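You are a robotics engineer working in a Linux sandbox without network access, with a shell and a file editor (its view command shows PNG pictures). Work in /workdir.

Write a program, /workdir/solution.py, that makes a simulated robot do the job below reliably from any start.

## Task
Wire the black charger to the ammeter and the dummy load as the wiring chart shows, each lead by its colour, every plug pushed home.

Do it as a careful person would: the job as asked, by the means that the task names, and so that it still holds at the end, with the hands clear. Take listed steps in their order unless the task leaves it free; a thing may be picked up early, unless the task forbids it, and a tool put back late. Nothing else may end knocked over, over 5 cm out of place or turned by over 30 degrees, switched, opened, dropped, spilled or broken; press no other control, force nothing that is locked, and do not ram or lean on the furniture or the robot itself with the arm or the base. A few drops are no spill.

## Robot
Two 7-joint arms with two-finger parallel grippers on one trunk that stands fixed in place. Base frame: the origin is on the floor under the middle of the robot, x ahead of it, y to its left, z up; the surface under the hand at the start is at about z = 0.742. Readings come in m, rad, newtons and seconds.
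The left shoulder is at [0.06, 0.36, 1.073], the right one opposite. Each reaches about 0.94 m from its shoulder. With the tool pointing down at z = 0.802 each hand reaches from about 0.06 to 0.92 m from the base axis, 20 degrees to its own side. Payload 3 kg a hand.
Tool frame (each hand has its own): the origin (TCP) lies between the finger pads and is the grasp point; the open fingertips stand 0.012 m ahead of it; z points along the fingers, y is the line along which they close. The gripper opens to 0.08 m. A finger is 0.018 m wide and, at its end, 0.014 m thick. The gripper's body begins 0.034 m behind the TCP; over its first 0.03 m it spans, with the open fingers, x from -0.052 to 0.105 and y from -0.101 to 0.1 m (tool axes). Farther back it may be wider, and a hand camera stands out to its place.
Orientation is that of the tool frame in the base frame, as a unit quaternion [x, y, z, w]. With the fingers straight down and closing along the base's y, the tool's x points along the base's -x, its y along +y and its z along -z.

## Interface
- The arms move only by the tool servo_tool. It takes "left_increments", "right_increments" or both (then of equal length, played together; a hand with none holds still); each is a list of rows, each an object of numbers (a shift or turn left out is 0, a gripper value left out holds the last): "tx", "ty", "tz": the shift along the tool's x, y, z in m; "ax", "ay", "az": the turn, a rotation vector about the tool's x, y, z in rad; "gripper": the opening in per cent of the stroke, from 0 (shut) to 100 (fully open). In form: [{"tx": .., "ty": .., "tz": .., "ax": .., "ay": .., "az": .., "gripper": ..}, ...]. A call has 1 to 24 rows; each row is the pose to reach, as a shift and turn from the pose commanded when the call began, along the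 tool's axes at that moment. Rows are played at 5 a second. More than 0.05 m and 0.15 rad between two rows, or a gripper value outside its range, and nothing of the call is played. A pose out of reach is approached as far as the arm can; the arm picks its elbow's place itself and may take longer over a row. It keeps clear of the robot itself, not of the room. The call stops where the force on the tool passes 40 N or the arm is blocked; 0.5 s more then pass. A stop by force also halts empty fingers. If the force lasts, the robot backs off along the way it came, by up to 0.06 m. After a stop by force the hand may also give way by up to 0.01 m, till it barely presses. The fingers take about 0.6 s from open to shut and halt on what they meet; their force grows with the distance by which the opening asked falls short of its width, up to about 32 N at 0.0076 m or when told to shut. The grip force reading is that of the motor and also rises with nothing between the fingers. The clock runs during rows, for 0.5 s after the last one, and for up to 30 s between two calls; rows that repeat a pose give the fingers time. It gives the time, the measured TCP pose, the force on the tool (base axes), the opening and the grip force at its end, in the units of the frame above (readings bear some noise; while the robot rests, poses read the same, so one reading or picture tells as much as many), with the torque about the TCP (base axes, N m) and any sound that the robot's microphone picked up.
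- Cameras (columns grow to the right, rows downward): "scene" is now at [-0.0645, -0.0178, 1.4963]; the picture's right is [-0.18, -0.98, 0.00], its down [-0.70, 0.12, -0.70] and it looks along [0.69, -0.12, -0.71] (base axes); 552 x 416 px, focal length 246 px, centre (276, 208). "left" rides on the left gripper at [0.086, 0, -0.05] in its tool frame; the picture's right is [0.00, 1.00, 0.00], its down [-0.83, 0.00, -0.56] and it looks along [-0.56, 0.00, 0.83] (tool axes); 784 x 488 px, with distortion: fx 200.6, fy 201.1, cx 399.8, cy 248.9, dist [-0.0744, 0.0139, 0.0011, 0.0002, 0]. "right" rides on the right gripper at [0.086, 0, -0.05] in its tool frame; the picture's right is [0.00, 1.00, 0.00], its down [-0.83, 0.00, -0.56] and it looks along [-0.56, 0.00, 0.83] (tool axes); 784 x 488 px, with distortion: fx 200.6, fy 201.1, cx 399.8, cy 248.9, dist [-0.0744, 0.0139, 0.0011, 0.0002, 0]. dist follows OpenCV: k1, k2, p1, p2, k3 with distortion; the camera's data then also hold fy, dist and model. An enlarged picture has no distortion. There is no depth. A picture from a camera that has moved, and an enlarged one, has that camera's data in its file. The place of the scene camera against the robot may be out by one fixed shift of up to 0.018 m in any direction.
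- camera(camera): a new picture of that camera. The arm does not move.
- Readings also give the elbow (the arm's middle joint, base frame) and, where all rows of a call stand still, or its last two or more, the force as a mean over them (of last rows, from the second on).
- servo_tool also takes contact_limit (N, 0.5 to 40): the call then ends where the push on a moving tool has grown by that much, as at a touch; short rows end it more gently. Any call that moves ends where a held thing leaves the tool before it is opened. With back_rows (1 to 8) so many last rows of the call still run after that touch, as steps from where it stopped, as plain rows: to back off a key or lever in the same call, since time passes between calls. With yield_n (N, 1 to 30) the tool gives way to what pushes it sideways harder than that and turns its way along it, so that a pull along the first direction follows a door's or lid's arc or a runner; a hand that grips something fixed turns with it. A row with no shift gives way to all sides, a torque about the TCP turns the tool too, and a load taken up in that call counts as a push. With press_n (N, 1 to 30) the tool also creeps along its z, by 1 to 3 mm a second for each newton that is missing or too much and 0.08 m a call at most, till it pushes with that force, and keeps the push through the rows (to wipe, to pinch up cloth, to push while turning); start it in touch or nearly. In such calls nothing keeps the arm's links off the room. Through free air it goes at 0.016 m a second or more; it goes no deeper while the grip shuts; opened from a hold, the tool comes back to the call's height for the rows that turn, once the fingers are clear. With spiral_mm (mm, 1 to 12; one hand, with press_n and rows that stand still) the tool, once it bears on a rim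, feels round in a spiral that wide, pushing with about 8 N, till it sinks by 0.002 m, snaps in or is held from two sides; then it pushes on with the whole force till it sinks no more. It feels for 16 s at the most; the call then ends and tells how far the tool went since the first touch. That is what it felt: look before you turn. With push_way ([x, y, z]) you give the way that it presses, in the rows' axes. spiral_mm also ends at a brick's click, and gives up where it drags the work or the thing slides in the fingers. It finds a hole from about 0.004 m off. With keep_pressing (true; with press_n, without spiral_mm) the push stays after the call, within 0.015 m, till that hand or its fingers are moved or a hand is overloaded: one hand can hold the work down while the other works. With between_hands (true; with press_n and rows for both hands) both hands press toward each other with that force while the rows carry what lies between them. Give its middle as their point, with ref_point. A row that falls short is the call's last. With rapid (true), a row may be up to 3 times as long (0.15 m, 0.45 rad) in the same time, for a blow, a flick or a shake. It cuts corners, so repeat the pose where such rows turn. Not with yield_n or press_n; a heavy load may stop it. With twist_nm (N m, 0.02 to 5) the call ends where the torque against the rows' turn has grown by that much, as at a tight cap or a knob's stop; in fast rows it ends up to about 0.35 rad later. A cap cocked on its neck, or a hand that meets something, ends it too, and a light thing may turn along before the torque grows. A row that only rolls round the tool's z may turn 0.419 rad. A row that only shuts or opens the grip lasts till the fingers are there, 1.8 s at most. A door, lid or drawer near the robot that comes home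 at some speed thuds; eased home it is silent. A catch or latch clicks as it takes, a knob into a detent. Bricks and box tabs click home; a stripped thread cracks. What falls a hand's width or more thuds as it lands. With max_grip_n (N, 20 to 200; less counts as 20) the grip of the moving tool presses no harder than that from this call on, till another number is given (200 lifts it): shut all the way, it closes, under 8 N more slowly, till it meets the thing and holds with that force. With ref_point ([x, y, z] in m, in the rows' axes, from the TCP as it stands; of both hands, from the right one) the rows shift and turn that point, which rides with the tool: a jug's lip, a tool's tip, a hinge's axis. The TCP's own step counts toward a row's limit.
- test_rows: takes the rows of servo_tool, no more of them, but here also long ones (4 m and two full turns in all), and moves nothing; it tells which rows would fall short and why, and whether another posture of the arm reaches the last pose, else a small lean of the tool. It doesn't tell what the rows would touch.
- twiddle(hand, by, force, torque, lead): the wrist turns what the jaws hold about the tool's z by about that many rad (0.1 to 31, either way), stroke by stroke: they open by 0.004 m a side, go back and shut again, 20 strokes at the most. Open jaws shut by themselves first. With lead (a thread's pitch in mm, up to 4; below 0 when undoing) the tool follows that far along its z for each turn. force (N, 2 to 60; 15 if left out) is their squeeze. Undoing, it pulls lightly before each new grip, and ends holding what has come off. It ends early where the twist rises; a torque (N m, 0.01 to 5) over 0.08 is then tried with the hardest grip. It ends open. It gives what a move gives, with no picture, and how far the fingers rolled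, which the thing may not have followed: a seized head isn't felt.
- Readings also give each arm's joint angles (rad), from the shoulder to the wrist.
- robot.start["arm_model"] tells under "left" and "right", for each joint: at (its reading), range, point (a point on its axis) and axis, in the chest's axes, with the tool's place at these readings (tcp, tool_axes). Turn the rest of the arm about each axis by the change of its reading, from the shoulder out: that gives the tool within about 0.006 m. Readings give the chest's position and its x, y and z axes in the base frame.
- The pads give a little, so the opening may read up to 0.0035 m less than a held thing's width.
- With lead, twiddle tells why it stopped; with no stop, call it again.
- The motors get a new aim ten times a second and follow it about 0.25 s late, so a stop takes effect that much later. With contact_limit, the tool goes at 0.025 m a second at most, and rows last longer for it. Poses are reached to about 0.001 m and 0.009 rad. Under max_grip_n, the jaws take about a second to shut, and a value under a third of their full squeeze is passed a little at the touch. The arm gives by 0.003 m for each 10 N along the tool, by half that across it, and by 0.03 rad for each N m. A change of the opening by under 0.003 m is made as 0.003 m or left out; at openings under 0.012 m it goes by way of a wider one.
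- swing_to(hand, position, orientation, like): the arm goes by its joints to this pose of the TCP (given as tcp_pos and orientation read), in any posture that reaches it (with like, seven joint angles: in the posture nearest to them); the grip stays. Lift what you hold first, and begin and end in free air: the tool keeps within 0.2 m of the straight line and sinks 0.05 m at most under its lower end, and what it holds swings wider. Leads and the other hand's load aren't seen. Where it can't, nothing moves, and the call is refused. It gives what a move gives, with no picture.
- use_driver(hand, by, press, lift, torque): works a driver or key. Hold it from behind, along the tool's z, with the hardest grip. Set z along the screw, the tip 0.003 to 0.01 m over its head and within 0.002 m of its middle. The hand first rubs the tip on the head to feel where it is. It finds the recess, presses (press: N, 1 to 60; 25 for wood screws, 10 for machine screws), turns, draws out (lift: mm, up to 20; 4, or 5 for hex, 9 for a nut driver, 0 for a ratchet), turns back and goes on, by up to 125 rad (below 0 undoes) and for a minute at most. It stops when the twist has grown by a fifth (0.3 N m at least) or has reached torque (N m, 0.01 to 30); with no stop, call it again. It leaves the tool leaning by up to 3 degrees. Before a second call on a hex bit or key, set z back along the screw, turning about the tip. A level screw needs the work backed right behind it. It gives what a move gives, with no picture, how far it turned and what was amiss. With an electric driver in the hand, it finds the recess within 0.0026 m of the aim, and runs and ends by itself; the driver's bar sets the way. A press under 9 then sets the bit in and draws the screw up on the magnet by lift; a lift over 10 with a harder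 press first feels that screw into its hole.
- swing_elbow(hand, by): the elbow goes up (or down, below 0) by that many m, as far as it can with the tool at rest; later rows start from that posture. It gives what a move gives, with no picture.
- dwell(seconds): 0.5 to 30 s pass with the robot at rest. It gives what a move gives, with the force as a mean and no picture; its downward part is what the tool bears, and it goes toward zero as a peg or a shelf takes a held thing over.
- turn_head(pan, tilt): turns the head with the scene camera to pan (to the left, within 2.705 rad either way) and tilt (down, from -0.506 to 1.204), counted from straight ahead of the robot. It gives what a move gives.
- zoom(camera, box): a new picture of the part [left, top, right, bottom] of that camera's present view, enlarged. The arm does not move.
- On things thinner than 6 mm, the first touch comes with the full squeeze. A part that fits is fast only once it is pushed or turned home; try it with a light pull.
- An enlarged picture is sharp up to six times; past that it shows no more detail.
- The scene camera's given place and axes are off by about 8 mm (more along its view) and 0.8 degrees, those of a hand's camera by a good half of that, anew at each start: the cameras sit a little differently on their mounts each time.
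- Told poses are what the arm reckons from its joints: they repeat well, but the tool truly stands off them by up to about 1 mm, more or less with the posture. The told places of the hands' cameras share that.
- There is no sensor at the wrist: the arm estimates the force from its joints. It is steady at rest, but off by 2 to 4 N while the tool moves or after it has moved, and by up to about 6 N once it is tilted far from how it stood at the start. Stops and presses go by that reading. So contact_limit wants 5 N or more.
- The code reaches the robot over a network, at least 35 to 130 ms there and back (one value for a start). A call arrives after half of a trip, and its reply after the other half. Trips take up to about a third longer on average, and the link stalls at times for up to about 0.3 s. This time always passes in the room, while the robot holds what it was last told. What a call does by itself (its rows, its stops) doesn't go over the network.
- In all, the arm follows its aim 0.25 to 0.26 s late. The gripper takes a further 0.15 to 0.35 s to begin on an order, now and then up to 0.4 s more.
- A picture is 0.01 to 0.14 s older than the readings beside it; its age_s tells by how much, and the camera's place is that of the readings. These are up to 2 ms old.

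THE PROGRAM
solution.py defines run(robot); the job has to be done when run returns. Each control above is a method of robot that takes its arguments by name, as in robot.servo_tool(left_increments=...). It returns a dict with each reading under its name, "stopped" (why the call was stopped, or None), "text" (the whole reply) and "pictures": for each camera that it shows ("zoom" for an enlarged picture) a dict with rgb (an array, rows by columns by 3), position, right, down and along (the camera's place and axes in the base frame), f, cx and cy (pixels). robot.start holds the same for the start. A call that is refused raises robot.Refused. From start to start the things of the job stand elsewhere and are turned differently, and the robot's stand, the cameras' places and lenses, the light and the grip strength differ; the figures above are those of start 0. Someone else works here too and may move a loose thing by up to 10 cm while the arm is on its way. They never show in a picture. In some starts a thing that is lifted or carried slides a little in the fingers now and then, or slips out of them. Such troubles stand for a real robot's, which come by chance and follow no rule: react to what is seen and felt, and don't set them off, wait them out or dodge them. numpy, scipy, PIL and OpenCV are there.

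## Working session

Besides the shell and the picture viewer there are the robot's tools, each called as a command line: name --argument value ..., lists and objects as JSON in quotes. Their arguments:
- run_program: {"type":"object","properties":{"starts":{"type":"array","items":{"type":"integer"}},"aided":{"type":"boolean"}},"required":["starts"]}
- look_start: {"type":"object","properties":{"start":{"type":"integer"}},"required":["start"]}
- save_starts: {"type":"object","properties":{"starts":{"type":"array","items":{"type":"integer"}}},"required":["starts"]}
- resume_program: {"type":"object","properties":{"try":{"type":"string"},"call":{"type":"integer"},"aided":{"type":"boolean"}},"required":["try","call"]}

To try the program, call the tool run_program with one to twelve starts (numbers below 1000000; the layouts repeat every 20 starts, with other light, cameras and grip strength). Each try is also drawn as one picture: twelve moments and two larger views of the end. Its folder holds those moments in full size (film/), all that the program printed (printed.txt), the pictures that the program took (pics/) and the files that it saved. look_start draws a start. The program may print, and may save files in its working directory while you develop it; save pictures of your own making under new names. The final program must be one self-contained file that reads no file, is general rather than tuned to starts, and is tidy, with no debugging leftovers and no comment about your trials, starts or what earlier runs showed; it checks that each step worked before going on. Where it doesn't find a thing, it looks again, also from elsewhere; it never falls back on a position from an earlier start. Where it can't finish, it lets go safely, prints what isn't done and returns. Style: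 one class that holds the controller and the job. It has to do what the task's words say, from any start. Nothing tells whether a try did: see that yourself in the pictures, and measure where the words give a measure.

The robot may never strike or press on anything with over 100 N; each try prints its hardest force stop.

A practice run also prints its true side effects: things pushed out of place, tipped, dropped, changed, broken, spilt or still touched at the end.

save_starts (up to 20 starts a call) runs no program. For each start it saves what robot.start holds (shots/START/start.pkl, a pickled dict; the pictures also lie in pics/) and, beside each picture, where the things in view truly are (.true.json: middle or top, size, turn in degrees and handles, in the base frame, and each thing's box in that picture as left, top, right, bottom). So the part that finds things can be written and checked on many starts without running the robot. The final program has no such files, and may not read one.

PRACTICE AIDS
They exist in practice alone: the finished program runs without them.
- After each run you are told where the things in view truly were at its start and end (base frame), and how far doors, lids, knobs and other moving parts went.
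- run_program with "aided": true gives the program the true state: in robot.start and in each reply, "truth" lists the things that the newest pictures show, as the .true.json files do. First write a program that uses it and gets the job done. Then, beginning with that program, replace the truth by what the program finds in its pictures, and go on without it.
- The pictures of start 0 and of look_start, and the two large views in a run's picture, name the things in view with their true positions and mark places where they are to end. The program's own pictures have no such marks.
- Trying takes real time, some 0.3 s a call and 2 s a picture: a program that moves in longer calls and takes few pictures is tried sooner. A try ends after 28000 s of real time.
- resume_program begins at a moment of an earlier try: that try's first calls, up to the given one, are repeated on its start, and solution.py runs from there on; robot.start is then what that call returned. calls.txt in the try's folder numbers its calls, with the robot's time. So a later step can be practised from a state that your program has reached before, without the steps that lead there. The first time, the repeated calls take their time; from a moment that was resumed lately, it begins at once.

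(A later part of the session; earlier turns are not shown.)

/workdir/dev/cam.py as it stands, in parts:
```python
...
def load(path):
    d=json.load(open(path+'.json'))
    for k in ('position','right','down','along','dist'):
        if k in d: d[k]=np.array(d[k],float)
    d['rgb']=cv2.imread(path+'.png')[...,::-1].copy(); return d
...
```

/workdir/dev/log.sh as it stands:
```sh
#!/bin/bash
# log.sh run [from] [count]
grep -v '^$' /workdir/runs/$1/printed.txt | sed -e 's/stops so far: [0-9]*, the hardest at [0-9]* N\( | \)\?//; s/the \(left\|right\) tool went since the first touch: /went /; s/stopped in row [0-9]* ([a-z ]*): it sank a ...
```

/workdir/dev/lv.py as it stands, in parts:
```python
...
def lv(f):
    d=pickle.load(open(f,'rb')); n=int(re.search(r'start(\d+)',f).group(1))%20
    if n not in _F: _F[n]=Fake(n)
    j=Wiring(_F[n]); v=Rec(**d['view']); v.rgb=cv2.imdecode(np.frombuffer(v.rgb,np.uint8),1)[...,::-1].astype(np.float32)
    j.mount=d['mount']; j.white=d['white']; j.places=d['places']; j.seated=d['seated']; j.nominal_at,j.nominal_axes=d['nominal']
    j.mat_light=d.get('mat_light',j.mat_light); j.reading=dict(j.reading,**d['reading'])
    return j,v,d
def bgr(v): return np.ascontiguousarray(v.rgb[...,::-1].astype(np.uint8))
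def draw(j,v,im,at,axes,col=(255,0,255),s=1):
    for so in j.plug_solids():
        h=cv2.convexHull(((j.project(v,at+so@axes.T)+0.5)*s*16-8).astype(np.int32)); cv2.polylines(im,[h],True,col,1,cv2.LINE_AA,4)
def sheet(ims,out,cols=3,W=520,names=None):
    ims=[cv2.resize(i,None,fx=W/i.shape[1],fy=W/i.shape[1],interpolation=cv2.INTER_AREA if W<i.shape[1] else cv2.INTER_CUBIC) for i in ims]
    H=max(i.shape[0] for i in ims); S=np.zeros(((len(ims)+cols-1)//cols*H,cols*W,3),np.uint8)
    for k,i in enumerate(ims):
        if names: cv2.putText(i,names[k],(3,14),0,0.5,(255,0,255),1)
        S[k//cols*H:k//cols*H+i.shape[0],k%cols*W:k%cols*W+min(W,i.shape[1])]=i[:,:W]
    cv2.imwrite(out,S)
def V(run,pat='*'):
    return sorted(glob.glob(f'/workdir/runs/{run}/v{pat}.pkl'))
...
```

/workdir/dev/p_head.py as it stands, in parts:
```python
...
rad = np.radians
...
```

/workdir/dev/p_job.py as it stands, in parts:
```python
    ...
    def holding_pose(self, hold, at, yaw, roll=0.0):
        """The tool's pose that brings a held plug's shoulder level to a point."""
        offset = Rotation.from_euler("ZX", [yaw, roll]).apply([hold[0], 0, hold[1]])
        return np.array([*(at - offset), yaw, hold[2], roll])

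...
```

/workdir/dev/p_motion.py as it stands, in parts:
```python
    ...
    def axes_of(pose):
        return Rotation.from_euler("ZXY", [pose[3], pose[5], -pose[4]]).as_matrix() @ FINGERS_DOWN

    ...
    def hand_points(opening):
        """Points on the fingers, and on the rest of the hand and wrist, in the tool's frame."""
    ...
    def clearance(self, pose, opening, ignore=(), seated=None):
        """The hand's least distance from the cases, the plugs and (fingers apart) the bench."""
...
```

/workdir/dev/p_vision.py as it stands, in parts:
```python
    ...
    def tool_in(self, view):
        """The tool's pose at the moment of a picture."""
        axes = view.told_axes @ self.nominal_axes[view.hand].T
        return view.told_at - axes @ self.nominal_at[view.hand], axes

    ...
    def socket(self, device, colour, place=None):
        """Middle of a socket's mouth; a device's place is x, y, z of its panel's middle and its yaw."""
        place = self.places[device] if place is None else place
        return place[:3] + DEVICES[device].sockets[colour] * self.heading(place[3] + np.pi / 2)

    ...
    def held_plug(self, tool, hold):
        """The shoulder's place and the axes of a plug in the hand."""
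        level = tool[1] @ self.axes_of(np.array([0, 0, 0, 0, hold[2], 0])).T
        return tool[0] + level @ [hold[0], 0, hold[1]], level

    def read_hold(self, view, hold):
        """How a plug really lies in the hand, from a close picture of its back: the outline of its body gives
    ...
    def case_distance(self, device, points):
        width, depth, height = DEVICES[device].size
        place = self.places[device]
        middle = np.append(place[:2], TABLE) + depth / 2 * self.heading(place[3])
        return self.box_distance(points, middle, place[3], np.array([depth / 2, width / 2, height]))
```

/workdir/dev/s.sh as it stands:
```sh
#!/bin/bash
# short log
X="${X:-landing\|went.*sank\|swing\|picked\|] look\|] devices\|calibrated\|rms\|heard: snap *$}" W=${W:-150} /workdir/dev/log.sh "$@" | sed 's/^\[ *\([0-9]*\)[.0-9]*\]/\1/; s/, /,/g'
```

```bash
cd /workdir; export X='landing\|went.*sank\|swing\|picked\|] look\|] devices\|calibrated\|rms\|heard: snap *$\|  hold '; for r in 6 3; do echo == $r; W=130 dev/s.sh 015_start$r; done
```

```text
== 6
51 MOVE rake black right c0.61 [[0.549,-0.085,0,12,0],[0.466,-0.085,0,12,0]] v16 stuck ybb 7s
78 MOVE relay yellow left c0.27 [[0.482,0.089,-92,8,0],[0.412,0.112,-44,8,0]] v20 stuck yb 9s
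103 MOVE rake yellow left c0.54 [[0.549,0.093,-0,12,0],[0.496,0.094,-0,12,0]] v25 stuck yb 3s
136 MOVE rake black right c1.05 [[0.602,-0.221,0,33,0],[0.445,-0.148,0,33,0]] v29 stuck b 18s
170 MOVE wire black left load c0.65 [[0.534,-0.064,28,27,0],[0.582,-0.144,0,27,0]] v33 stuck 13s
189 hold [22.1 -8.8 26.9] > [20.8 -7. 27.4] err [-0.8 1.5 0.2] w 0.0123
202 INSERT True [ 0.4 -0.7 0.8] 9/-3@-4.3 16/-4@-3.4 14/-4@0.5 3/5@0.5 3/1@0.4
216 MOVE wire black right charger c2.49 [[0.447,-0.097,81,27,0],[0.556,0.239,0,27,0]] v39 stuck 6s
230 * stopped in row 1 (right hand): the force on the tool passed its limit at 53 N 
239 hold [ 22.3 -11.3 27.4] > [ 13.6 -14.7 17.9] err [67.6 39.8 -9.1] w 0.0135
241 * went [0.0001,0,-0.0008] | 
266 INSERT False [ 8.9 0.6 -5.6] 11/0@1.9 19/0@1.7 17/0@4.2 16/-1@9.1 7/-1@8.9 2/0@8.9
269 hold [ 13.6 -14.7 17.9] > [ 15.8 -21.4 21.4] err [76.3 36.2 3.2] w 0.0135
271 * went [0.0001,-0.0018,-0.0007] | 
296 INSERT False [10. 1. -3.8] 11/-1@2.8 17/-1@3.9 18/0@6.1 19/-1@9.9 7/-1@9.8 3/-1@10.0
300 hold [ 15.8 -21.4 21.4] > [ 17.4 -27.7 24.2] err [86.3 37.6 2.6] w 0.0135
301 * went [0,-0.0018,-0.0014] | 
326 INSERT False [ 9.4 0.4 -1.7] 11/0@2.1 17/1@2.2 18/-1@5.8 19/-1@9.6 7/-0@9.5 2/-0@9.4
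Trying again: the black plug didn't go into the charger
343 MOVE wire black right charger c2.66 [[0.451,-0.093,82,27,0],[0.577,0.24,0,27,0]] v47 stuck 3s
370 hold [ 21.5 -11. 27. ] > [ 21.1 -10.7 23. ] err [-1.6 -0.3 0.1] w 0.012
376 * heard: snap | 
379 INSERT True [-0. 0.5 -0.3] 10/5@-4.5 8/2@-0.0 -1/-4@-0.0 2/-1@-0.0
396 MOVE wire yellow left load c1.76 [[0.412,0.114,-58,27,0],[0.582,-0.056,0,27,0]] v53 stuck 9s
413 hold [22.4 -8.8 26.7] > [22.4 -6.4 29.2] err [-2.1 -1.5 1.2] w 0.0123
421 * heard: snap | 
424 INSERT True [-1.2 0.7 -2. ] 11/-2@-6.2 16/-2@-5.1 16/-2@-1.1 4/3@-1.2 -1/2@-1.2
431 MOVE wire yellow left ammeter c1.37 [[0.487,0.093,-93,31,0],[0.581,0.051,-0,31,0]] v59 stuck 2s
452 hold [22.1 -9.3 31.3] > [23.9 -9.9 27.3] err [-0.6 -0.4 0.3] w 0.012
462 * heard: snap | 
465 INSERT True [ 1.3 -0.5 0.7] 10/-2@-2.8 6/-1@1.3 2/0@1.3
Trying again: the left arm doesn't come up
Trying again: the left arm doesn't come up
Trying again: the left arm doesn't come up
Trying again: the left arm doesn't come up
Trying again: the left arm doesn't come up
Trying again: the left arm doesn't come up
488 MOVE wire red right ammeter c1.72 [[0.441,0.033,89,31,0],[0.581,0.099,-0,31,0]] v65 stuck 4s
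511 hold [23.1 -9.5 31.1] > [28.1 -9. 24.6] err [-9.9 1.7 9.6] w 0.0118
514 * stopped in row 2 (right hand): the force on the tool passed its limit at 42 N 
Trying again: the right arm stopped in row 2 (right hand): the force on the tool passed its limit at 42 N 
519 * TOUCH row 9
537 MOVE wire red left ammeter c1.16 [[0.482,0.106,52,31,0],[0.581,0.099,-0,31,0]] v71 stuck 9s
556 hold [22.8 -9.7 30.9] > [21.9 -9.8 32.6] err [-1.7 -0.3 0.7] w 0.0123
563 * heard: snap | 
565 INSERT True [-0.5 0.5 0.5] 10/-0@-5.2 9/-1@-0.4 1/2@-0.5
576 MOVE wire red right charger c2.86 [[0.365,0.018,104,27,0],[0.579,0.188,3,27,0]] v77 stuck 5s
598 hold [21.3 -9.4 26.6] > [ 20.7 -10.2 26.4] err [-1.6 -0.7 0.4] w 0.0123
604 * heard: snap | 
606 INSERT True [-1.6 0. 0.2] 11/3@-6.2 7/2@-1.5 3/0@-1.6
621 MOVE wire green left charger c1.61 [[0.421,0.2,-70,27,0],[0.574,0.275,3,27,0]] v83 stuck 8s
641 hold [21.1 -9.3 27.1] > [21.5 -8.9 27.6] err [-1.2 0.4 0.6] w 0.012
650 * heard: snap | 
652 INSERT True [-0.5 -0.6 0.8] 9/0@-4.8 6/2@-0.5 3/0@-0.5
670 MOVE wire green left load c2.43 [[0.372,0.219,-76,27,0],[0.582,-0.1,0,27,0]] v88 stuck 2s
694 hold [22.2 -9.2 27.1] > [23.9 -8. 27.1] err [-0.2 -2. 0.7] w 0.0123
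701 * heard: snap | 
705 INSERT True [ 1.2 1. -1.9] 10/-3@-4.0 16/-3@-2.9 16/-2@1.2 0/5@1.2 3/1@1.2
727 END seated 8
end
== 3
51 MOVE rake black right c1.10 [[0.642,-0.067,-0,12,0],[0.604,-0.067,-0,12,0]] v16 stuck ybb 8s
75 MOVE relay yellow left c0.26 [[0.556,0.048,-74,8,0],[0.537,-0.016,-66,8,0]] v20 stuck yb 8s
100 MOVE rake yellow left c0.69 [[0.626,0.06,9,12,0],[0.575,0.075,9,12,0]] v25 stuck yb 4s
127 MOVE relay yellow left c0.34 [[0.535,-0.015,-74,8,0],[0.497,-0.047,-66,8,0]] v29 stuck b 9s
165 MOVE relay black left c0.21 [[0.587,-0.051,-90,8,0],[0.558,-0.014,-114,8,0]] v34 stuck b 9s
184 * TOUCH row 5
202 MOVE rake black right c0.82 [[0.669,-0.103,-0,27,0],[0.579,-0.102,-0,27,0]] v39 stuck b 6s
228 MOVE wire yellow left ammeter c1.82 [[0.495,-0.04,-71,27,0],[0.682,-0.049,-0,27,0]] v43 stuck 5s
249 hold [21.5 -9.6 27. ] > [22.2 -5.5 34.8] err [-1.6 0.5 -0.3] w 0.0122
257 INSERT True [-0.6 0.2 -0.1] 11/-3@-4.7 6/-1@-0.6 0/2@-0.6
263 MOVE wire yellow left load c2.66 [[0.565,0.054,-107,15,0],[0.685,-0.156,-0,15,0]] v49 stuck 3s
286 hold [19. -8.3 14.9] > [20.8 -7.3 14.6] err [-1.1 1.2 0. ] w 0.0122
302 INSERT False [-2.2 0.7 0.3] 11/-4@-4.8 15/-4@-3.9 23/-5@-1.8 29/-5@-1.6 30/-3@-1.6 34/-4@-1.6 36/-2@-1.4 -1/16@-2.2 6/5@-
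305 hold [20.8 -7.3 14.6] > [20.5 -7.3 14.1] err [-2.3 0.6 0.7] w 0.0121
321 INSERT False [-2.4 0.5 0.1] 10/-3@-4.9 14/-4@-2.9 24/-5@-2.0 28/-5@-1.8 33/-3@-1.7 33/-3@-1.7 33/-2@-1.6 0/12@-2.4 4/4@-2
324 hold [20.5 -7.3 14.1] > [20.1 -7.2 12.9] err [-2.2 1.3 0.9] w 0.012
339 INSERT False [-2.4 0.8 0.2] 11/-3@-5.0 15/-3@-2.7 25/-6@-2.1 30/-5@-2.0 32/-3@-1.9 34/-2@-1.9 34/-2@-1.9 -3/14@-2.3 6/4@-
Trying again: the yellow plug didn't go into the load
345 * TOUCH row 12
369 MOVE wire yellow right load c1.11 [[0.594,-0.154,-0,27,0],[0.682,-0.156,-0,27,0]] v57 stuck 15s
390 hold [22. -9.4 27. ] > [ 28.7 -10.2 27. ] err [ -4.9 -13.3 -11.3] w 0.0122
392 * went [0.0045,0.0007,-0.002]
412 INSERT False [-15.4 0.6 -3. ] 3/5@-15.1 1/4@-15.2 -1/4@-15.3 1/3@-15.4
415 hold [ 28.7 -10.2 27. ] > [33.7 -8.5 26. ] err [ 1.4 -11.5 -13.9] w 0.0123
418 * went [0.0033,-0.0021,0.0089]
444 INSERT False [-5.9 -0.6 9.3] 12/-2@-7.0 21/1@-6.9 27/-0@-6.7 31/1@-6.4 33/1@-6.1 34/-0@-5.9 34/-0@-5.7 4/-3@-5.8 2/-1@-5.
447 hold [33.7 -8.5 26. ] > [30.9 -5.2 28.7] err [ -0.5 -9.4 -25.9] w 0.0122
450 * went [0.0001,-0.0003,0.0006]
476 INSERT False [-2. -2.3 1.4] 11/-1@-12.7 19/-0@-12.6 27/1@-11.9 29/2@-10.9 29/-0@-9.8 22/-0@-5.8 16/-0@0.3 3/0@-0.1 -1/0@-
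Trying again: the yellow plug didn't go into the load
482 * TOUCH row 9
491 MOVE wire yellow right load c0.96 [[0.577,-0.194,-26,27,0],[0.682,-0.156,-0,27,0]] v65 stuck 2s
511 hold [22.7 -9. 26.6] > [23.9 -7.2 23.1] err [-1.3 -0.3 -0.2] w 0.0121
522 INSERT True [-0.7 -0.4 -0.1] 10/0@-5.2 8/1@-0.7 1/-0@-0.7
528 MOVE wire black right charger c1.77 [[0.555,-0.021,75,22,0],[0.648,0.134,9,22,0]] v71 stuck 2s
549 hold [19.3 -9.7 22. ] > [16.6 -9.2 22.5] err [-4. 0.3 0.6] w 0.012
557 INSERT True [-2.8 -0.9 -0.2] 10/2@-7.7 8/-0@-2.9 3/-1@-2.8
563 MOVE rake black right c0.95 [[0.545,-0.188,-0,12,0],[0.546,-0.105,-0,12,0]] v77 stuck 4s
582 MOVE rake black right c1.10 [[0.524,-0.083,-0,12,0],[0.523,-0.226,-0,12,0]] v81 stuck 3s
606 MOVE wire black right load c0.92 [[0.557,-0.218,6,27,0],[0.681,-0.244,-0,27,0]] v85 stuck 2s
622 hold [21.7 -8.7 26.7] > [19.7 -7.8 27. ] err [-4.9 0.3 -0.2] w 0.0122
631 INSERT True [-3.3 0.1 0.2] 11/0@-7.1 9/0@-3.7 1/0@-3.3
652 MOVE wire green left charger c2.36 [[0.576,-0.072,-109,27,0],[0.639,0.177,9,27,0]] v91 stuck 6s
664 * TOUCH row 6
675 hold [ 21.8 -11.5 27.2] > [ 20.8 -10. 29.2] err [-2.6 0.8 0.4] w 0.0121
685 INSERT True [-1.9 -0.5 0.1] 12/-1@-6.0 8/-0@-1.9 1/0@-1.9
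694 MOVE wire green left load c3.20 [[0.437,0.029,-113,27,0],[0.682,-0.199,-0,27,-8]] v97 stuck 1s
713 hold [21.6 -9.5 27.1] > [20.7 -8.4 27.4] err [-1.6 1.3 0.3] w 0.0122
723 INSERT True [-0.6 1.3 1. ] 11/-3@-4.6 8/-0@-0.6 2/2@-0.6
734 MOVE wire red right ammeter c2.07 [[0.52,-0.124,69,31,0],[0.681,-0.001,-0,31,0]] v103 stuck 4s
754 hold [23. -8.8 31.1] > [21.1 -8.3 31.1] err [-2.9 0.2 0.2] w 0.0122
Trying again: the red plug didn't go into the ammeter
Trying again: the right arm doesn't come up
Trying again: the right arm doesn't come up
Trying again: the right arm doesn't come up
Trying again: the right arm doesn't come up
Trying again: the right arm doesn't come up
Trying again: the right arm doesn't come up
784 MOVE wire red left charger c0.75 [[0.584,-0,12,27,0],[0.653,0.09,9,27,0]] v109 stuck 3s
799 hold [21.9 -8.9 26.9] > [20.2 -7.5 29.1] err [-2.7 1.1 -0. ] w 0.0122
807 INSERT True [ 0.1 -0.6 -0. ] 9/-2@-4.8 8/-1@0.1 1/3@0.1
817 MOVE wire red right ammeter c2.26 [[0.446,-0.096,64,31,0],[0.681,-0.002,-0,31,8]] v114 stuck 3s
834 hold [22.3 -8.7 31. ] > [21.4 -8.3 30.2] err [-3.3 0.1 -0. ] w 0.0122
Trying again: the red plug didn't go into the ammeter
Trying again: the right arm doesn't come up
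Trying again: the right arm doesn't come up
Trying again: the right arm doesn't come up
Trying again: the right arm doesn't come up
Trying again: the right arm doesn't come up
Trying again: the right arm doesn't come up
863 MOVE wire red left ammeter c1.00 [[0.583,-0.001,-1,31,0],[0.681,-0.002,-0,31,8]] v119 stuck 5s
883 hold [22.5 -9.3 31. ] > [21.4 -7.8 33.7] err [-1.9 0.7 0.7] w 0.0122
892 INSERT True [-1.8 -0.5 -0. ] 9/-3@-6.1 8/2@-1.7 4/2@-1.8 -2/2@-1.8
902 END seated 8
end
```

```bash
cd /workdir; export X='landing\|went.*sank\|swing\|picked\|] look\|] devices\|calibrated\|rms\|heard: snap *$\|zzz'; for r in 0 4; do echo == $r; W=130 dev/s.sh 015_start$r; done; grep -A3 "^\[ 2[23].*landing" runs/015_start6/printed.txt | cut -c1-200; cd dev; ls ../runs/015_start6 | grep "v04[0-3]\|v06[5-8]"; ls ../runs/015_start3 | grep "v05[7-9]\|v06[01]"
```

```text
== 0
55 MOVE relay red right c0.60 [[0.646,-0.222,86,8,0],[0.567,-0.246,66,8,0]] v16 stuck r 7s
74 * TOUCH row 5
91 MOVE relay black left c0.21 [[0.598,-0.134,-80,8,0],[0.549,-0.123,-114,8,0]] v21 stuck rb 9s
126 MOVE rake black right c0.66 [[0.678,-0.159,-0,12,0],[0.61,-0.159,-0,12,0]] v26 stuck rb 8s
147 MOVE rake red right c0.72 [[0.709,-0.223,0,20,0],[0.648,-0.252,0,20,0]] v30 stuck r 3s
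176 MOVE wire yellow left ammeter c1.25 [[0.662,-0.003,-64,31,0],[0.731,-0.1,-0,31,0]] v34 stuck 6s
198 hold [22.9 -9.1 31.2] > [21.5 -8.5 31.2] err [-2.3 0.7 -0.2] w 0.0122
210 INSERT True [-1.8 1.1 0.7] 11/-3@-5.6 9/-2@-1.8 2/2@-1.8
225 MOVE wire yellow right load c1.37 [[0.616,-0.024,-42,27,0],[0.732,-0.207,0,27,0]] v40 stuck 7s
247 hold [21.7 -9.7 27. ] > [20.6 -9.8 27. ] err [-0.7 0.7 -0.2] w 0.0122
256 INSERT True [-0.7 0.9 0.2] 11/1@-4.6 7/1@-0.7 3/0@-0.7
262 MOVE wire red right ammeter c2.53 [[0.637,-0.239,90,27,0],[0.733,-0.046,-0,27,-38]] v46 stuck 3s
287 hold [22.1 -9.5 27.1] > [23.5 -6.9 30.6] err [-2. 0.7 0. ] w 0.0122
298 INSERT True [-0.8 0.6 -0.3] 12/-1@-5.6 19/1@-4.8 13/2@-0.8 2/-1@-0.8
311 MOVE wire red right charger c3.51 [[0.566,-0.253,81,27,0],[0.754,0.046,12,27,-29]] v52 stuck 2s
337 hold [21.6 -9.3 27. ] > [22.4 -5.8 28. ] err [-2.1 0.2 -0.4] w 0.0122
347 INSERT True [-2.2 1.4 0.5] 13/1@-6.0 8/-1@-2.2 0/-1@-2.2
359 MOVE wire black right load c2.55 [[0.603,-0.147,136,27,0],[0.732,-0.295,0,27,0]] v58 stuck 2s
385 hold [21.4 -8.7 26.9] > [20.7 -8.8 26.4] err [-1.2 0.5 -0.5] w 0.0122
395 INSERT True [-0.9 0.7 0.5] 11/0@-5.0 9/0@-0.9 1/0@-0.9
402 MOVE wire black right charger c2.83 [[0.566,-0.141,97,27,0],[0.746,0.084,12,27,0]] v64 stuck 1s
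426 hold [21.5 -8.9 27. ] > [20.5 -9.3 27.2] err [-1.3 0.3 0. ] w 0.0122
435 INSERT True [-0.8 0.5 -0.1] 13/2@-4.9 8/1@-0.8 -0/-2@-0.8
451 MOVE wire green left charger c2.06 [[0.542,0.023,-91,27,0],[0.737,0.128,12,27,0]] v70 stuck 7s
470 hold [21.4 -9.2 26.9] > [20.3 -8.2 26.7] err [-1.7 1.3 0.6] w 0.0122
479 INSERT True [-1.9 0.3 0.9] 11/-2@-6.3 8/-1@-2.0 0/0@-1.9
485 MOVE relay green left c0.29 [[0.5,0.006,-91,8,0],[0.562,0.021,-44,8,0]] v75 stuck 1s
515 MOVE wire green right load c1.94 [[0.559,0.024,-43,27,0],[0.732,-0.251,0,27,0]] v79 stuck 4s
531 hold [22.1 -8.9 27. ] > [21.3 -9.1 27. ] err [-1.3 -0.1 0.1] w 0.0122
540 INSERT True [-0. 0.5 -0.3] 11/0@-4.5 9/-1@-0.0 1/-1@-0.0
549 END seated 8
end
== 4
52 MOVE relay yellow left c0.55 [[0.425,-0.005,-70,8,0],[0.368,-0.01,-66,8,0]] v16 stuck bg 9s
77 * TOUCH row 5
94 MOVE rake green right c0.52 [[0.486,-0.099,-0,12,0],[0.451,-0.083,-0,12,0]] v21 stuck bg 8s
109 MOVE relay black right c0.33 [[0.462,-0.208,119,-20,0],[0.428,-0.273,44,-20,0]] v25 stuck b 6s
143 MOVE rake black right c0.47 [[0.527,-0.196,0,27,0],[0.474,-0.196,0,27,0]] v30 stuck b 4s
178 MOVE wire yellow left load c1.76 [[0.466,0.013,-70,27,0],[0.533,-0.206,0,27,0]] v34 stuck 6s
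198 hold [ 21.5 -10.3 27. ] > [19.7 -7.2 30. ] err [-0.5 0.3 0.3] w 0.0122
207 INSERT True [-1.3 0.1 1. ] 9/-2@-5.5 8/-1@-1.3 3/1@-1.3
221 MOVE wire yellow left ammeter c1.65 [[0.366,-0.005,-67,31,0],[0.532,-0.099,-0,31,0]] v40 stuck 3s
240 hold [23.1 -9.8 31.1] > [23.4 -8. 35.4] err [-1.8 -0.6 -0.4] w 0.013
251 INSERT True [-1.2 -0.6 -0.1] 12/-3@-6.5 17/-2@-5.6 14/0@-1.1 3/4@-1.2 -1/1@-1.2
269 MOVE rake green right c0.69 [[0.502,-0.056,-0,12,0],[0.397,-0.055,-0,12,0]] v46 stuck g 9s
288 MOVE wire black right load c1.20 [[0.425,-0.279,71,27,0],[0.533,-0.294,0,27,0]] v50 stuck 2s
307 hold [21.8 -9.3 26.8] > [21.6 -8.7 27.1] err [-0.8 1. -0. ] w 0.0124
315 INSERT True [-0.3 0.3 0.8] 10/-2@-4.7 7/-1@-0.3 3/0@-0.3
337 MOVE relay black left c0.72 [[0.452,-0.203,-44,8,0],[0.405,-0.185,-136,8,0]] v56 stuck 3s
378 MOVE wire black right charger c2.07 [[0.391,-0.181,63,27,0],[0.55,0.076,13,27,-16]] v61 stuck 9s
398 hold [21.7 -9.4 27.1] > [20. -9.1 28.3] err [-2.5 0.2 1.6] w 0.0124
406 INSERT True [-1.8 0.1 -0.3] 9/1@-6.7 7/1@-1.7 0/-1@-1.8
Trying again: it found no way there; nothing moved
Trying again: it found no way there; nothing moved
Trying again: it found no way there; nothing moved
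428 MOVE wire green left load c2.07 [[0.403,-0.089,-73,27,0],[0.533,-0.25,0,27,0]] v67 stuck 5s
448 hold [21.4 -9.3 26.7] > [24.9 -6.8 22. ] err [ 2.5 -0.8 0. ] w 0.0124
456 INSERT True [ 1.7 0.4 -0.7] 10/-5@-2.0 9/1@1.6 3/2@1.7
472 MOVE rake green right c0.72 [[0.475,-0.088,-0,12,0],[0.422,-0.087,-0,12,0]] v73 stuck g 8s
489 test: right hand would fall short: row 6,7 (row 6: joint 5,6 at its end (1 is at the shoulder); short by 0.052 m and 0.
489 test: right hand would fall short: row 6,7 (row 6: joint 5,6 at its end (1 is at the shoulder); short by 0.054 m and 0.
489 test: right hand would fall short: row 6,7 (row 6: joint 5,6 at its end (1 is at the shoulder); short by 0.057 m and 0.
489 test: right hand would fall short: row 6,7 (row 6: joint 5,6 at its end (1 is at the shoulder); short by 0.056 m and 0.
489 MOVE relay red right c0.23 [[0.376,-0.237,75,8,0],[0.428,-0.282,66,8,0]] v77 stuck 7s
513 MOVE wire red right ammeter c2.29 [[0.425,-0.286,66,27,0],[0.533,-0.045,-0,27,-38]] v82 stuck 3s
533 hold [21.6 -9.4 26.8] > [20.7 -9.2 27. ] err [-0.8 0.3 0. ] w 0.0122
543 INSERT True [-1.2 0.2 0.2] 10/2@-6.1 8/1@-1.2 -0/-3@-1.2
557 test: right hand would fall short: row 6,7 (row 6: joint 5,6 at its end (1 is at the shoulder); short by 0.057 m and 0.
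561 MOVE relay red left c0.16 [[0.33,-0.224,-109,8,0],[0.369,-0.248,-114,8,0]] v88 stuck 6s
596 MOVE wire red right charger c2.54 [[0.365,-0.254,64,27,0],[0.561,0.035,13,27,-29]] v93 stuck 6s
613 hold [21.6 -8.8 26.8] > [20.2 -8.5 27.3] err [-2.1 0.2 0.2] w 0.0124
Trying again: the red plug didn't go into the charger
637 MOVE wire red left charger c1.45 [[0.442,0.027,36,27,0],[0.56,0.035,14,27,-29]] v99 stuck 4s
652 hold [21.6 -9.3 27.1] > [20.2 -9.1 27.4] err [-0.5 0.5 0.8] w 0.0122
663 INSERT True [-0.1 0.3 0.3] 8/-2@-5.2 15/-3@-3.9 13/-2@-0.1 5/2@-0.1 2/-0@-0.1
670 MOVE wire green left charger c1.91 [[0.419,-0.082,-62,27,0],[0.541,0.116,14,27,0]] v105 stuck 0s
689 hold [21.8 -8.9 26.8] > [21.7 -8.5 26.6] err [-0.8 -0.1 -0.1] w 0.0122
700 INSERT True [-0.2 -0.2 0. ] 11/-3@-5.1 17/-2@-4.7 14/1@-0.1 4/3@-0.1 1/1@-0.2
717 END seated 8
end
[ 221.0]   landing -0.035 clutter 0.10
[ 230.9]    * stops so far: 1, the hardest at 53 N | stopped in row 1 (right hand): the force on the tool passed its limit at 53 N (the readings are from after the
[ 232.0]    * stops so far: 1, the hardest at 53 N
[ 233.9]   picked err [-0.4 -0.3] hold [ 22.3164 -11.3     27.4253] w 0.0135 grip 0.1
v040_pickZ.pkl
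v041_holdZ.pkl
v042_holdZ.pkl
v043_holdZ.pkl
v065_ov.pkl
v066_pickZ.pkl
v067_holdZ.pkl
v068_ovZ.pkl
v057_ov.pkl
v058_pickZ.pkl
v059_holdZ.pkl
v060_holdZ.pkl
v061_holdZ.pkl
```

```bash
cd /workdir/dev; python3 - <<'E'
from lv import *
fs=[V('015_start6','%03d_*'%n)[0] for n in (40,41,66,67)]+[V('015_start3','%03d_*'%n)[0] for n in (58,59)]
ims=[]
for f in fs:
    j,v,d=lv(f); im=bgr(v); im=np.clip((im/255.)**0.75*255,0,255).astype(np.uint8)
    if 'hold' in f:
        h,s=j.read_hold(v,d['hold']); at,ax=j.held_plug(j.tool_in(v),h); draw(j,v,im,at,ax); print(f,s, h)
    ims.append(im)
sheet(ims,'/workdir/pics/s.png',2,700,[f[-22:] for f in fs])
E
grep -B8 -A3 "doesn't come up" ../runs/015_start6/printed.txt | cut -c1-220 | head -24; sed -n 225,262p ../runs/015_start6/calls.txt | tr '\n' ';'
```

```text
/workdir/runs/015_start6/v041_holdZ.pkl 0.9911261641947365 [ 0.0121 -0.0131  0.1906]
/workdir/runs/015_start6/v067_holdZ.pkl 1.207803635241007 [ 0.0273 -0.009   0.3595]
/workdir/runs/015_start3/v059_holdZ.pkl 1.0183851551314016 [ 0.0288 -0.0102  0.4707]
[ 457.6]    * the left tool went since the first touch: [0.0063, 0.0001, 0.0005] | stops so far: 1, the hardest at 53 N | stopped in row 5 (left hand): it sank and bears again, or is held from two sides
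[ 461.9]    * stops so far: 1, the hardest at 53 N
[ 462.9]    * heard: snap | stops so far: 1, the hardest at 53 N
[ 464.0]    * stops so far: 1, the hardest at 53 N
[ 465.0]   INSERT True [ 1.3 -0.5  0.7] 10/-2@-2.8 6/-1@1.3 2/0@1.3
[ 465.0]    * stops so far: 1, the hardest at 53 N
[ 466.2]    * stops so far: 1, the hardest at 53 N
[ 468.1]    * stops so far: 1, the hardest at 53 N
Trying again: the left arm doesn't come up
[ 469.6]    * stops so far: 1, the hardest at 53 N
Trying again: the left arm doesn't come up
[ 470.7]    * stops so far: 1, the hardest at 53 N
Trying again: the left arm doesn't come up
[ 471.7]    * stops so far: 1, the hardest at 53 N
Trying again: the left arm doesn't come up
[ 472.7]    * stops so far: 1, the hardest at 53 N
Trying again: the left arm doesn't come up
[ 473.8]    * stops so far: 1, the hardest at 53 N
Trying again: the left arm doesn't come up
[ 474.8]    * stops so far: 1, the hardest at 53 N
[ 475.8]    swing [-0.346, -0.288, 0.97, 2.302, 0.283, 1.023, 0.456]
[ 480.6]    * stops so far: 1, the hardest at 53 N
225 433.5 s test_rows;226 438.0 s servo_tool;227 438.1 s zoom;228 441.4 s servo_tool;229 442.6 s servo_tool;230 443.6 s servo_tool;231 444.6 s servo_tool;232 446.5 s servo_tool;233 447.9 s servo_tool;234 452.7 s servo_tool;235 452.9 s zoom;236 454.4 s servo_tool;237 455.5 s servo_tool;238 456.5 s servo_tool;239 457.6 s servo_tool;240 461.9 s servo_tool;241 462.9 s servo_tool;242 464.0 s servo_tool;243 465.0 s servo_tool;244 466.2 s servo_tool;245 468.1 s servo_tool;246 469.6 s servo_tool;247 470.7 s servo_tool;248 471.7 s servo_tool;249 472.7 s servo_tool;250 473.8 s servo_tool;251 474.8 s servo_tool;252 475.8 s servo_tool;253 480.6 s swing_to;254 483.6 s servo_tool;255 483.8 s zoom;256 484.0 s zoom;257 484.2 s zoom;258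 484.3 s camera;259 488.1 s servo_tool;260 488.3 s test_rows;261 493.8 s servo_tool;262 493.9 s zoom;
```

View /workdir/pics/s.png

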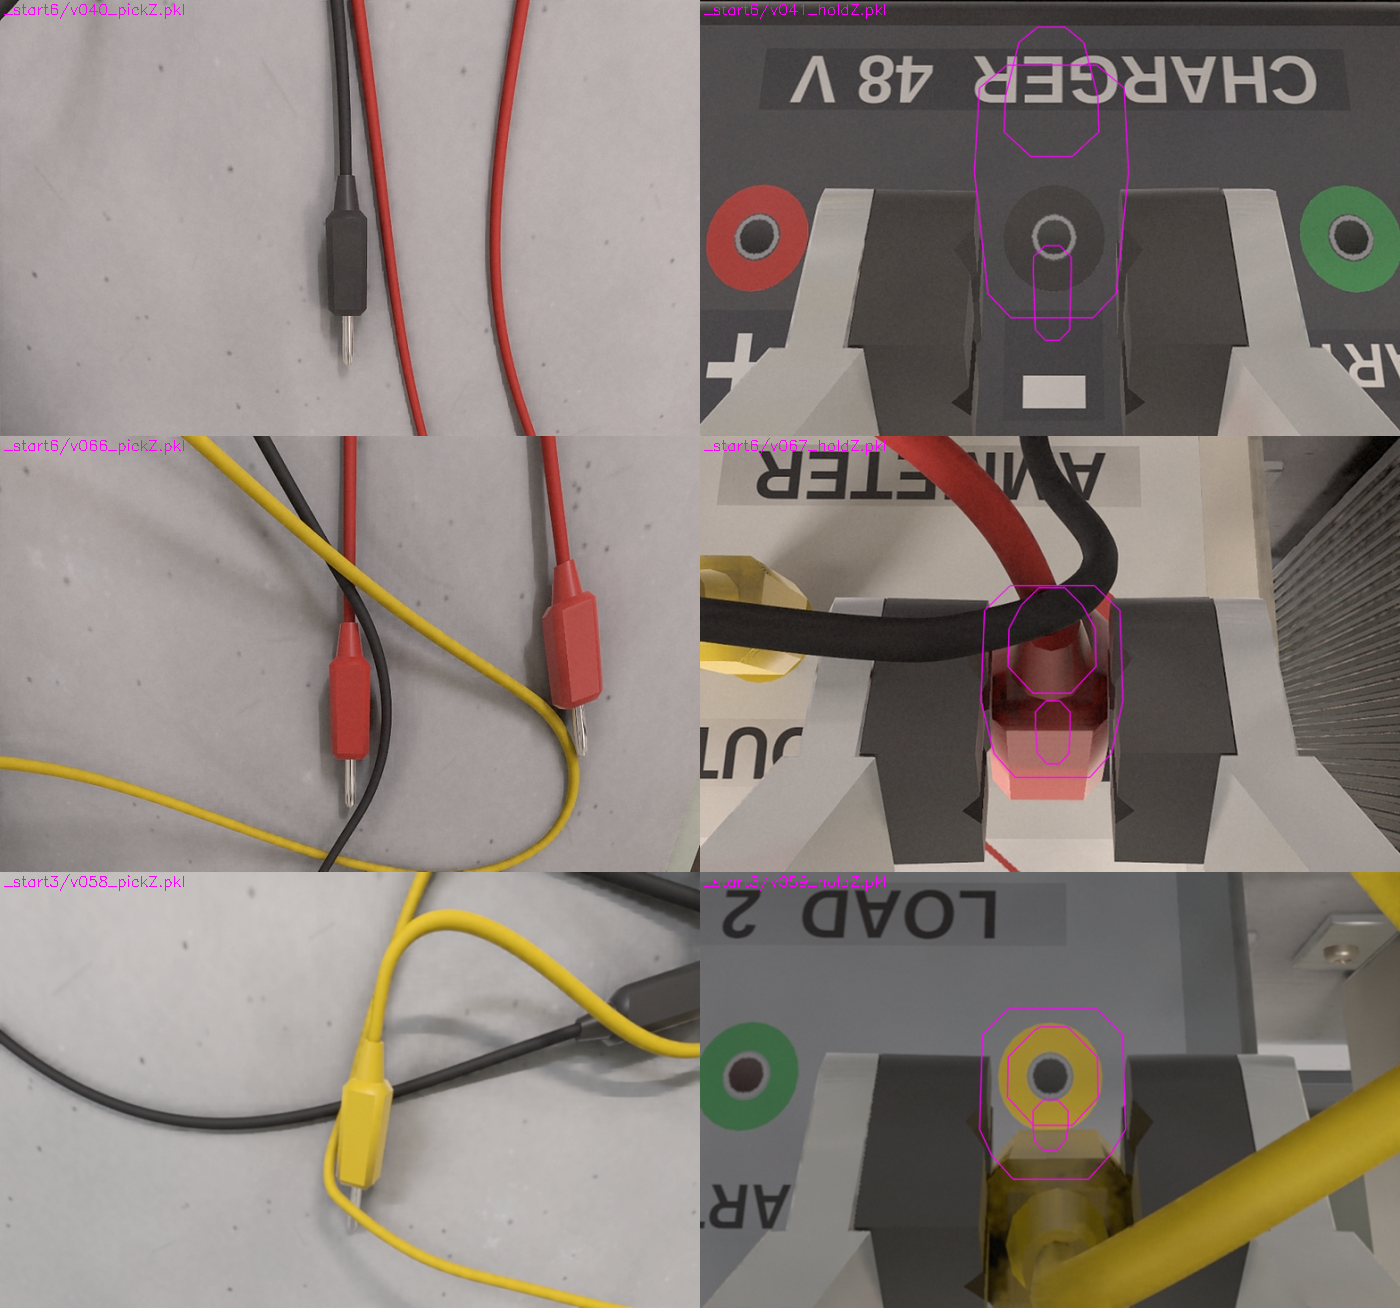

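```bash
cd /workdir/dev; python3 - <<'E'
from lv import *
j,v,d=lv(V('015_start3','051_*')[0]); print(j.seated, j.places)
for hold in ([0.0208,-0.0073,rad(14.6)],[0.022,-0.0085,rad(14.6)],[0.019,-0.0083,rad(14.9)],[0.022,-0.009,rad(22)],[0.022,-0.009,rad(27)],[0.022,-0.0125,rad(27)],[0.022,-0.0125,rad(31)]):
  for dev,c in (('load','yellow'),('ammeter','red'),('charger','red')):
    p=j.holding_pose(np.array(hold),j.socket(dev,c),j.places[dev][3]); ax=j.axes_of(p)
    f,r=(p[:3]+part@ax.T for part in j.hand_points(0.013))
    print(np.round(np.array(hold)*[1000,1000,57.3]),dev,'fingers %.1f rest %.1f'%(j.case_distance(dev,f).min()*1000,j.case_distance(dev,r).min()*1000), j.hand_points(0.013)[1][j.case_distance(dev,r).argmin()],end=' | ')
  print()
E
```

```text
{('ammeter', 'yellow')} {'charger': array([0.6684, 0.1364, 0.7845, 0.1627]), 'ammeter': array([ 0.7038, -0.0252,  0.7842, -0.0076]), 'load': array([ 0.7033, -0.2005,  0.7839, -0.0052])}
[21. -7. 15.] load fingers 9.1 rest 8.9 [-0.032  0.    -0.045] | [21. -7. 15.] ammeter fingers 9.1 rest -8.4 [-0.042 -0.025 -0.045] | [21. -7. 15.] charger fingers 9.1 rest 11.0 [-0.019  -0.0297 -0.034 ] | 
[22. -8. 15.] load fingers 10.3 rest 10.3 [-0.032  0.    -0.045] | [22. -8. 15.] ammeter fingers 10.3 rest -7.2 [-0.042 -0.025 -0.045] | [22. -8. 15.] charger fingers 10.3 rest 12.2 [-0.019  -0.0297 -0.034 ] | 
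[19. -8. 15.] load fingers 7.2 rest 9.4 [-0.019 -0.101 -0.034] | [19. -8. 15.] ammeter fingers 7.2 rest -7.2 [-0.042 -0.025 -0.045] | [19. -8. 15.] charger fingers 7.2 rest 9.4 [-0.019   0.0297 -0.034 ] | 
[22. -9. 22.] load fingers 9.2 rest 15.2 [-0.037  -0.0167 -0.045 ] | [22. -9. 22.] ammeter fingers 9.2 rest -1.5 [-0.047 -0.025 -0.045] | [22. -9. 22.] charger fingers 9.2 rest 17.2 [-0.019   0.0832 -0.034 ] | 
[22. -9. 27.] load fingers 8.5 rest 18.4 [-0.037   0.0167 -0.045 ] | [22. -9. 27.] ammeter fingers 8.5 rest 0.8 [-0.047 -0.025 -0.045] | [22. -9. 27.] charger fingers 8.5 rest 20.6 [-0.019  -0.0238 -0.034 ] | 
[ 22. -12.  27.] load fingers 8.5 rest 20.5 [-0.019  -0.0951 -0.034 ] | [ 22. -12.  27.] ammeter fingers 8.5 rest 4.2 [-0.047 -0.025 -0.045] | [ 22. -12.  27.] charger fingers 8.5 rest 21.1 [-0.019  -0.0238 -0.034 ] | 
[ 22. -12.  31.] load fingers 8.1 rest 23.3 [-0.019 -0.101 -0.034] | [ 22. -12.  31.] ammeter fingers 8.1 rest 7.3 [-0.047 -0.025 -0.045] | [ 22. -12.  31.] charger fingers 8.1 rest 23.7 [-0.019   0.0119 -0.034 ] | 
```

```bash
cd /workdir/dev; python3 - <<'E'
from lv import *
j,v,d=lv(V('015_start3','051_*')[0])
p=j.holding_pose(np.array([0.0208,-0.0073,rad(14.6)]),j.socket('load','yellow'),j.places['load'][3]); ax=j.axes_of(p)
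f,r=(p[:3]+part@ax.T for part in j.hand_points(0.013))
D=j.case_distance('ammeter',r); print(D.min(), j.hand_points(0.013)[1][D.argmin()], j.clearance(p,0.021))
E
python3 lv.py 015_start3 3 520 50 51 52; grep -n "^\[ 2[89]\|^\[ 30[0-5]" ../runs/015_start3/printed.txt | cut -c1-250
```

```text
0.010452379158569704 [-0.019   0.0832 -0.034 ] 0.008882409913071225
34:[ 281.3]   picked err [0.1 0.6] hold [19.0442 -8.3    14.8904] w 0.0122 grip 42.1
35:[ 286.4]   hold [19.  -8.3 14.9] > [20.8 -7.3 14.6] err [-1.1  1.2  0. ] w 0.0122
36:[ 287.9]    * the left tool went since the first touch: [0.0065, 0.0002, 0.0002] | stopped in row 5 (left hand): it sank and bears again, or is held from two sides
37:[ 302.1]   INSERT False [-2.2  0.7  0.3] 11/-4@-4.8 15/-4@-3.9 23/-5@-1.8 29/-5@-1.6 30/-3@-1.6 34/-4@-1.6 36/-2@-1.4 -1/16@-2.2 6/5@-2.2 2/4@-2.3 3/2@-2.2
38:[ 305.4]   hold [20.8 -7.3 14.6] > [20.5 -7.3 14.1] err [-2.3  0.6  0.7] w 0.0121
```

View /workdir/pics/s.png

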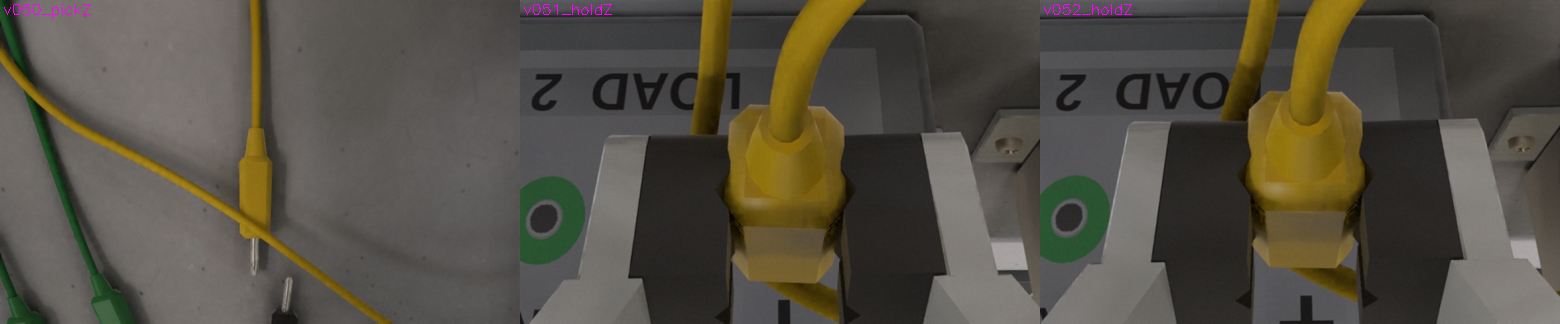

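```bash
cd /workdir/dev; cat > moved.py <<'E'
from lv import *
for run in sys.argv[1:]:
    last={}; out=[]
    for f in V(run,'*'):
        d=pickle.load(open(f,'rb')); n=f.split('/')[-1][:-4]
        T={}
        for t in d['truth']:
            if 'box' in t['name'] or 'test lead' in t['name']: continue
            T.setdefault(t['name'],[]).append(np.array(t['centre']))
        for k,cs in T.items():
            if k in last:
                if 'plug' in k:
                    if 'pick' in n or 'cal' in n or n.startswith('v013'):
                        for c in cs:
                            m=min(np.linalg.norm(c-o) for o in last[k])
                            if m>0.008 and len(last[k])==2: out.append('%s %s %.0f'%(n,k[:6],m*1000))
                else:
                    m=np.linalg.norm(cs[0]-last[k][0])
                    if m>0.003: out.append('%s %s %.0f'%(n,k,m*1000))
            if 'plug' not in k or len(cs)==2: last[k]=cs
            elif 'hold' in n or 'ov' in n: last[k]=cs
    print(run,'; '.join(out))
E
python3 moved.py 015_start6 015_start0 015_start3 015_start4 014_start9 014_start6 010_start1 010_start8
```

```text
015_start6 v042_holdZ tested charger 8; v043_holdZ tested charger 7; v049_holdZ tested charger 7; v067_holdZ tested charger 3
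015_start0 
015_start3 
015_start4 
014_start9 v079_holdZ tested charger 4
014_start6 
010_start1 
010_start8 v040_ov tested charger 3; v067_ov nut spinner 189; v071_ov nut spinner 10; v072_ov tested charger 23
```

```bash
cd /workdir/dev; grep -h "swing\|no way" ../runs/015_start*/printed.txt | cut -c1-120 | head -40; python3 - <<'E'
from lv import *
for f in V('015_start4','06[3-7]*'):
    d=pickle.load(open(f,'rb')); h=d['view']['hand']; r=d['reading']
    print(f[-16:],h[0],np.round(r[h+'_joint angles'],2),np.round(r[h+'_tcp_pos'],2), np.round(r[h+'_elbow'],2))
E
grep -A12 "^[0-9]* 40[6-9]" ../runs/015_start4/calls.txt | tr '\n' ';'
```

```text
[ 226.3]    swing [0.145, -0.75, -0.597, 2.7, -0.436, 1.138, -0.119]
[ 304.4]    swing [0.799, -0.145, -0.113, 2.292, -0.017, 0.998, 0.7]
[ 352.8]    swing [0.941, 0.066, -0.113, 2.04, 0.016, 1.033, 0.82]
[ 445.5]    swing [0.552, -0.25, 0.03, 2.405, 0.007, 0.99, 0.578]
[ 360.7]    swing [-0.995, -1.208, 1.304, 2.082, 1.126, 1.614, 0.003]
[ 637.1]    swing [0.337, -0.438, -0.04, 2.578, -0.021, 1.002, 0.307]
[ 690.0]    swing [-0.295, -0.464, 0.705, 2.489, 0.347, 1.045, 0.175]
[ 771.0]    swing [1.011, -0.061, -0.257, 2.196, -0.017, 1.007, 0.763]
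[ 850.8]    swing [0.812, -0.066, -0.065, 2.204, -0.005, 1.0, 0.749]
[ 138.4]    swing [0.286, -0.497, -0.031, 2.625, -0.017, 1.019, 0.272]
[ 164.1]    swing [0.379, -0.386, 0.023, 2.532, 0.01, 0.991, 0.394]
[ 212.3]    swing [-1.25, -1.222, 1.497, 1.44, 1.227, 1.682, 0.422]
[ 256.3]    swing [-1.103, -1.302, 1.344, 1.815, 1.251, 1.719, 0.175]
[ 265.3]    swing [-0.913, -1.264, 1.297, 2.042, 1.173, 1.669, 0.124]
[ 322.5]    swing [0.199, -0.473, -0.026, 2.606, -0.014, 1.012, 0.185]
[ 363.6]    swing [-1.105, -1.337, 1.356, 1.632, 1.321, 1.766, 0.354]
[ 373.9]    swing [-0.923, -1.306, 1.281, 2.039, 1.201, 1.7, 0.117]
Trying again: it found no way there; nothing moved
Trying again: it found no way there; nothing moved
Trying again: it found no way there; nothing moved
[ 414.6]    swing [0.934, 0.119, -0.075, 1.977, 0.01, 1.045, 0.855]
[ 460.8]    swing [-1.354, -1.199, 1.585, 1.234, 1.21, 1.679, 0.538]
[ 468.1]    swing [-0.934, -1.34, 1.267, 2.039, 1.225, 1.728, 0.103]
[ 549.3]    swing [0.752, -0.15, -0.068, 2.299, -0.012, 0.99, 0.693]
[ 626.7]    swing [1.037, -0.073, -0.204, 2.211, -0.019, 1.004, 0.843]
[ 708.4]    swing [-0.838, -1.004, 1.382, 2.066, 0.988, 1.454, 0.215]
[ 128.3]    swing [-0.218, -0.335, 0.782, 2.382, 0.279, 1.016, 0.384]
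[ 164.1]    swing [0.981, 0.031, -0.173, 2.084, 0.007, 1.028, 0.806]
[ 390.0]    swing [0.916, 0.037, -0.105, 2.08, 0.002, 1.028, 0.812]
[ 475.8]    swing [-0.346, -0.288, 0.97, 2.302, 0.283, 1.023, 0.456]
[ 531.2]    swing [0.941, 0.037, -0.131, 2.079, 0.003, 1.028, 0.808]
[ 614.6]    swing [0.944, 0.026, -0.138, 2.093, 0.007, 1.021, 0.799]
[ 660.1]    swing [-0.119, -0.485, 0.328, 2.594, 0.178, 1.021, 0.08]
[ 710.1]    swing [-1.117, -1.37, 1.304, 1.819, 1.311, 1.773, 0.15]
[ 721.7]    swing [-0.229, -0.332, 0.798, 2.375, 0.276, 1.019, 0.396]
4/v063_holdZ.pkl r [ 1.96  1.25 -1.09  2.    1.1   0.52  0.03] [0.51 0.07 0.8 ] [ 0.01 -0.04  1.14]
rt4/v064_ovZ.pkl r [ 0.83 -0.37 -0.12  2.72  0.01  0.86  0.7 ] [ 0.34 -0.12  0.97] [ 0.04 -0.4   1.4 ]
rt4/v065_ovZ.pkl r [ 0.83 -0.37 -0.12  2.72  0.01  0.86  0.7 ] [ 0.34 -0.12  0.97] [ 0.04 -0.4   1.4 ]
rt4/v066_ovZ.pkl r [ 0.83 -0.37 -0.12  2.72  0.01  0.86  0.7 ] [ 0.34 -0.12  0.97] [ 0.04 -0.4   1.4 ]
art4/v067_ov.pkl r [ 0.83 -0.37 -0.12  2.72  0.01  0.86  0.7 ] [ 0.34 -0.12  0.97] [ 0.04 -0.4   1.4 ]
226 406.2 s servo_tool;227 407.5 s servo_tool;228 409.3 s servo_tool;229 411.0 s servo_tool;230 412.2 s servo_tool;231 413.4 s servo_tool;232 414.6 s servo_tool;233 421.5 s swing_to;234 424.3 s servo_tool;235 424.3 s zoom;236 424.4 s zoom;237 424.5 s zoom;238 424.6 s camera;239 428.6 s servo_tool;240 428.6 s test_rows;
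```

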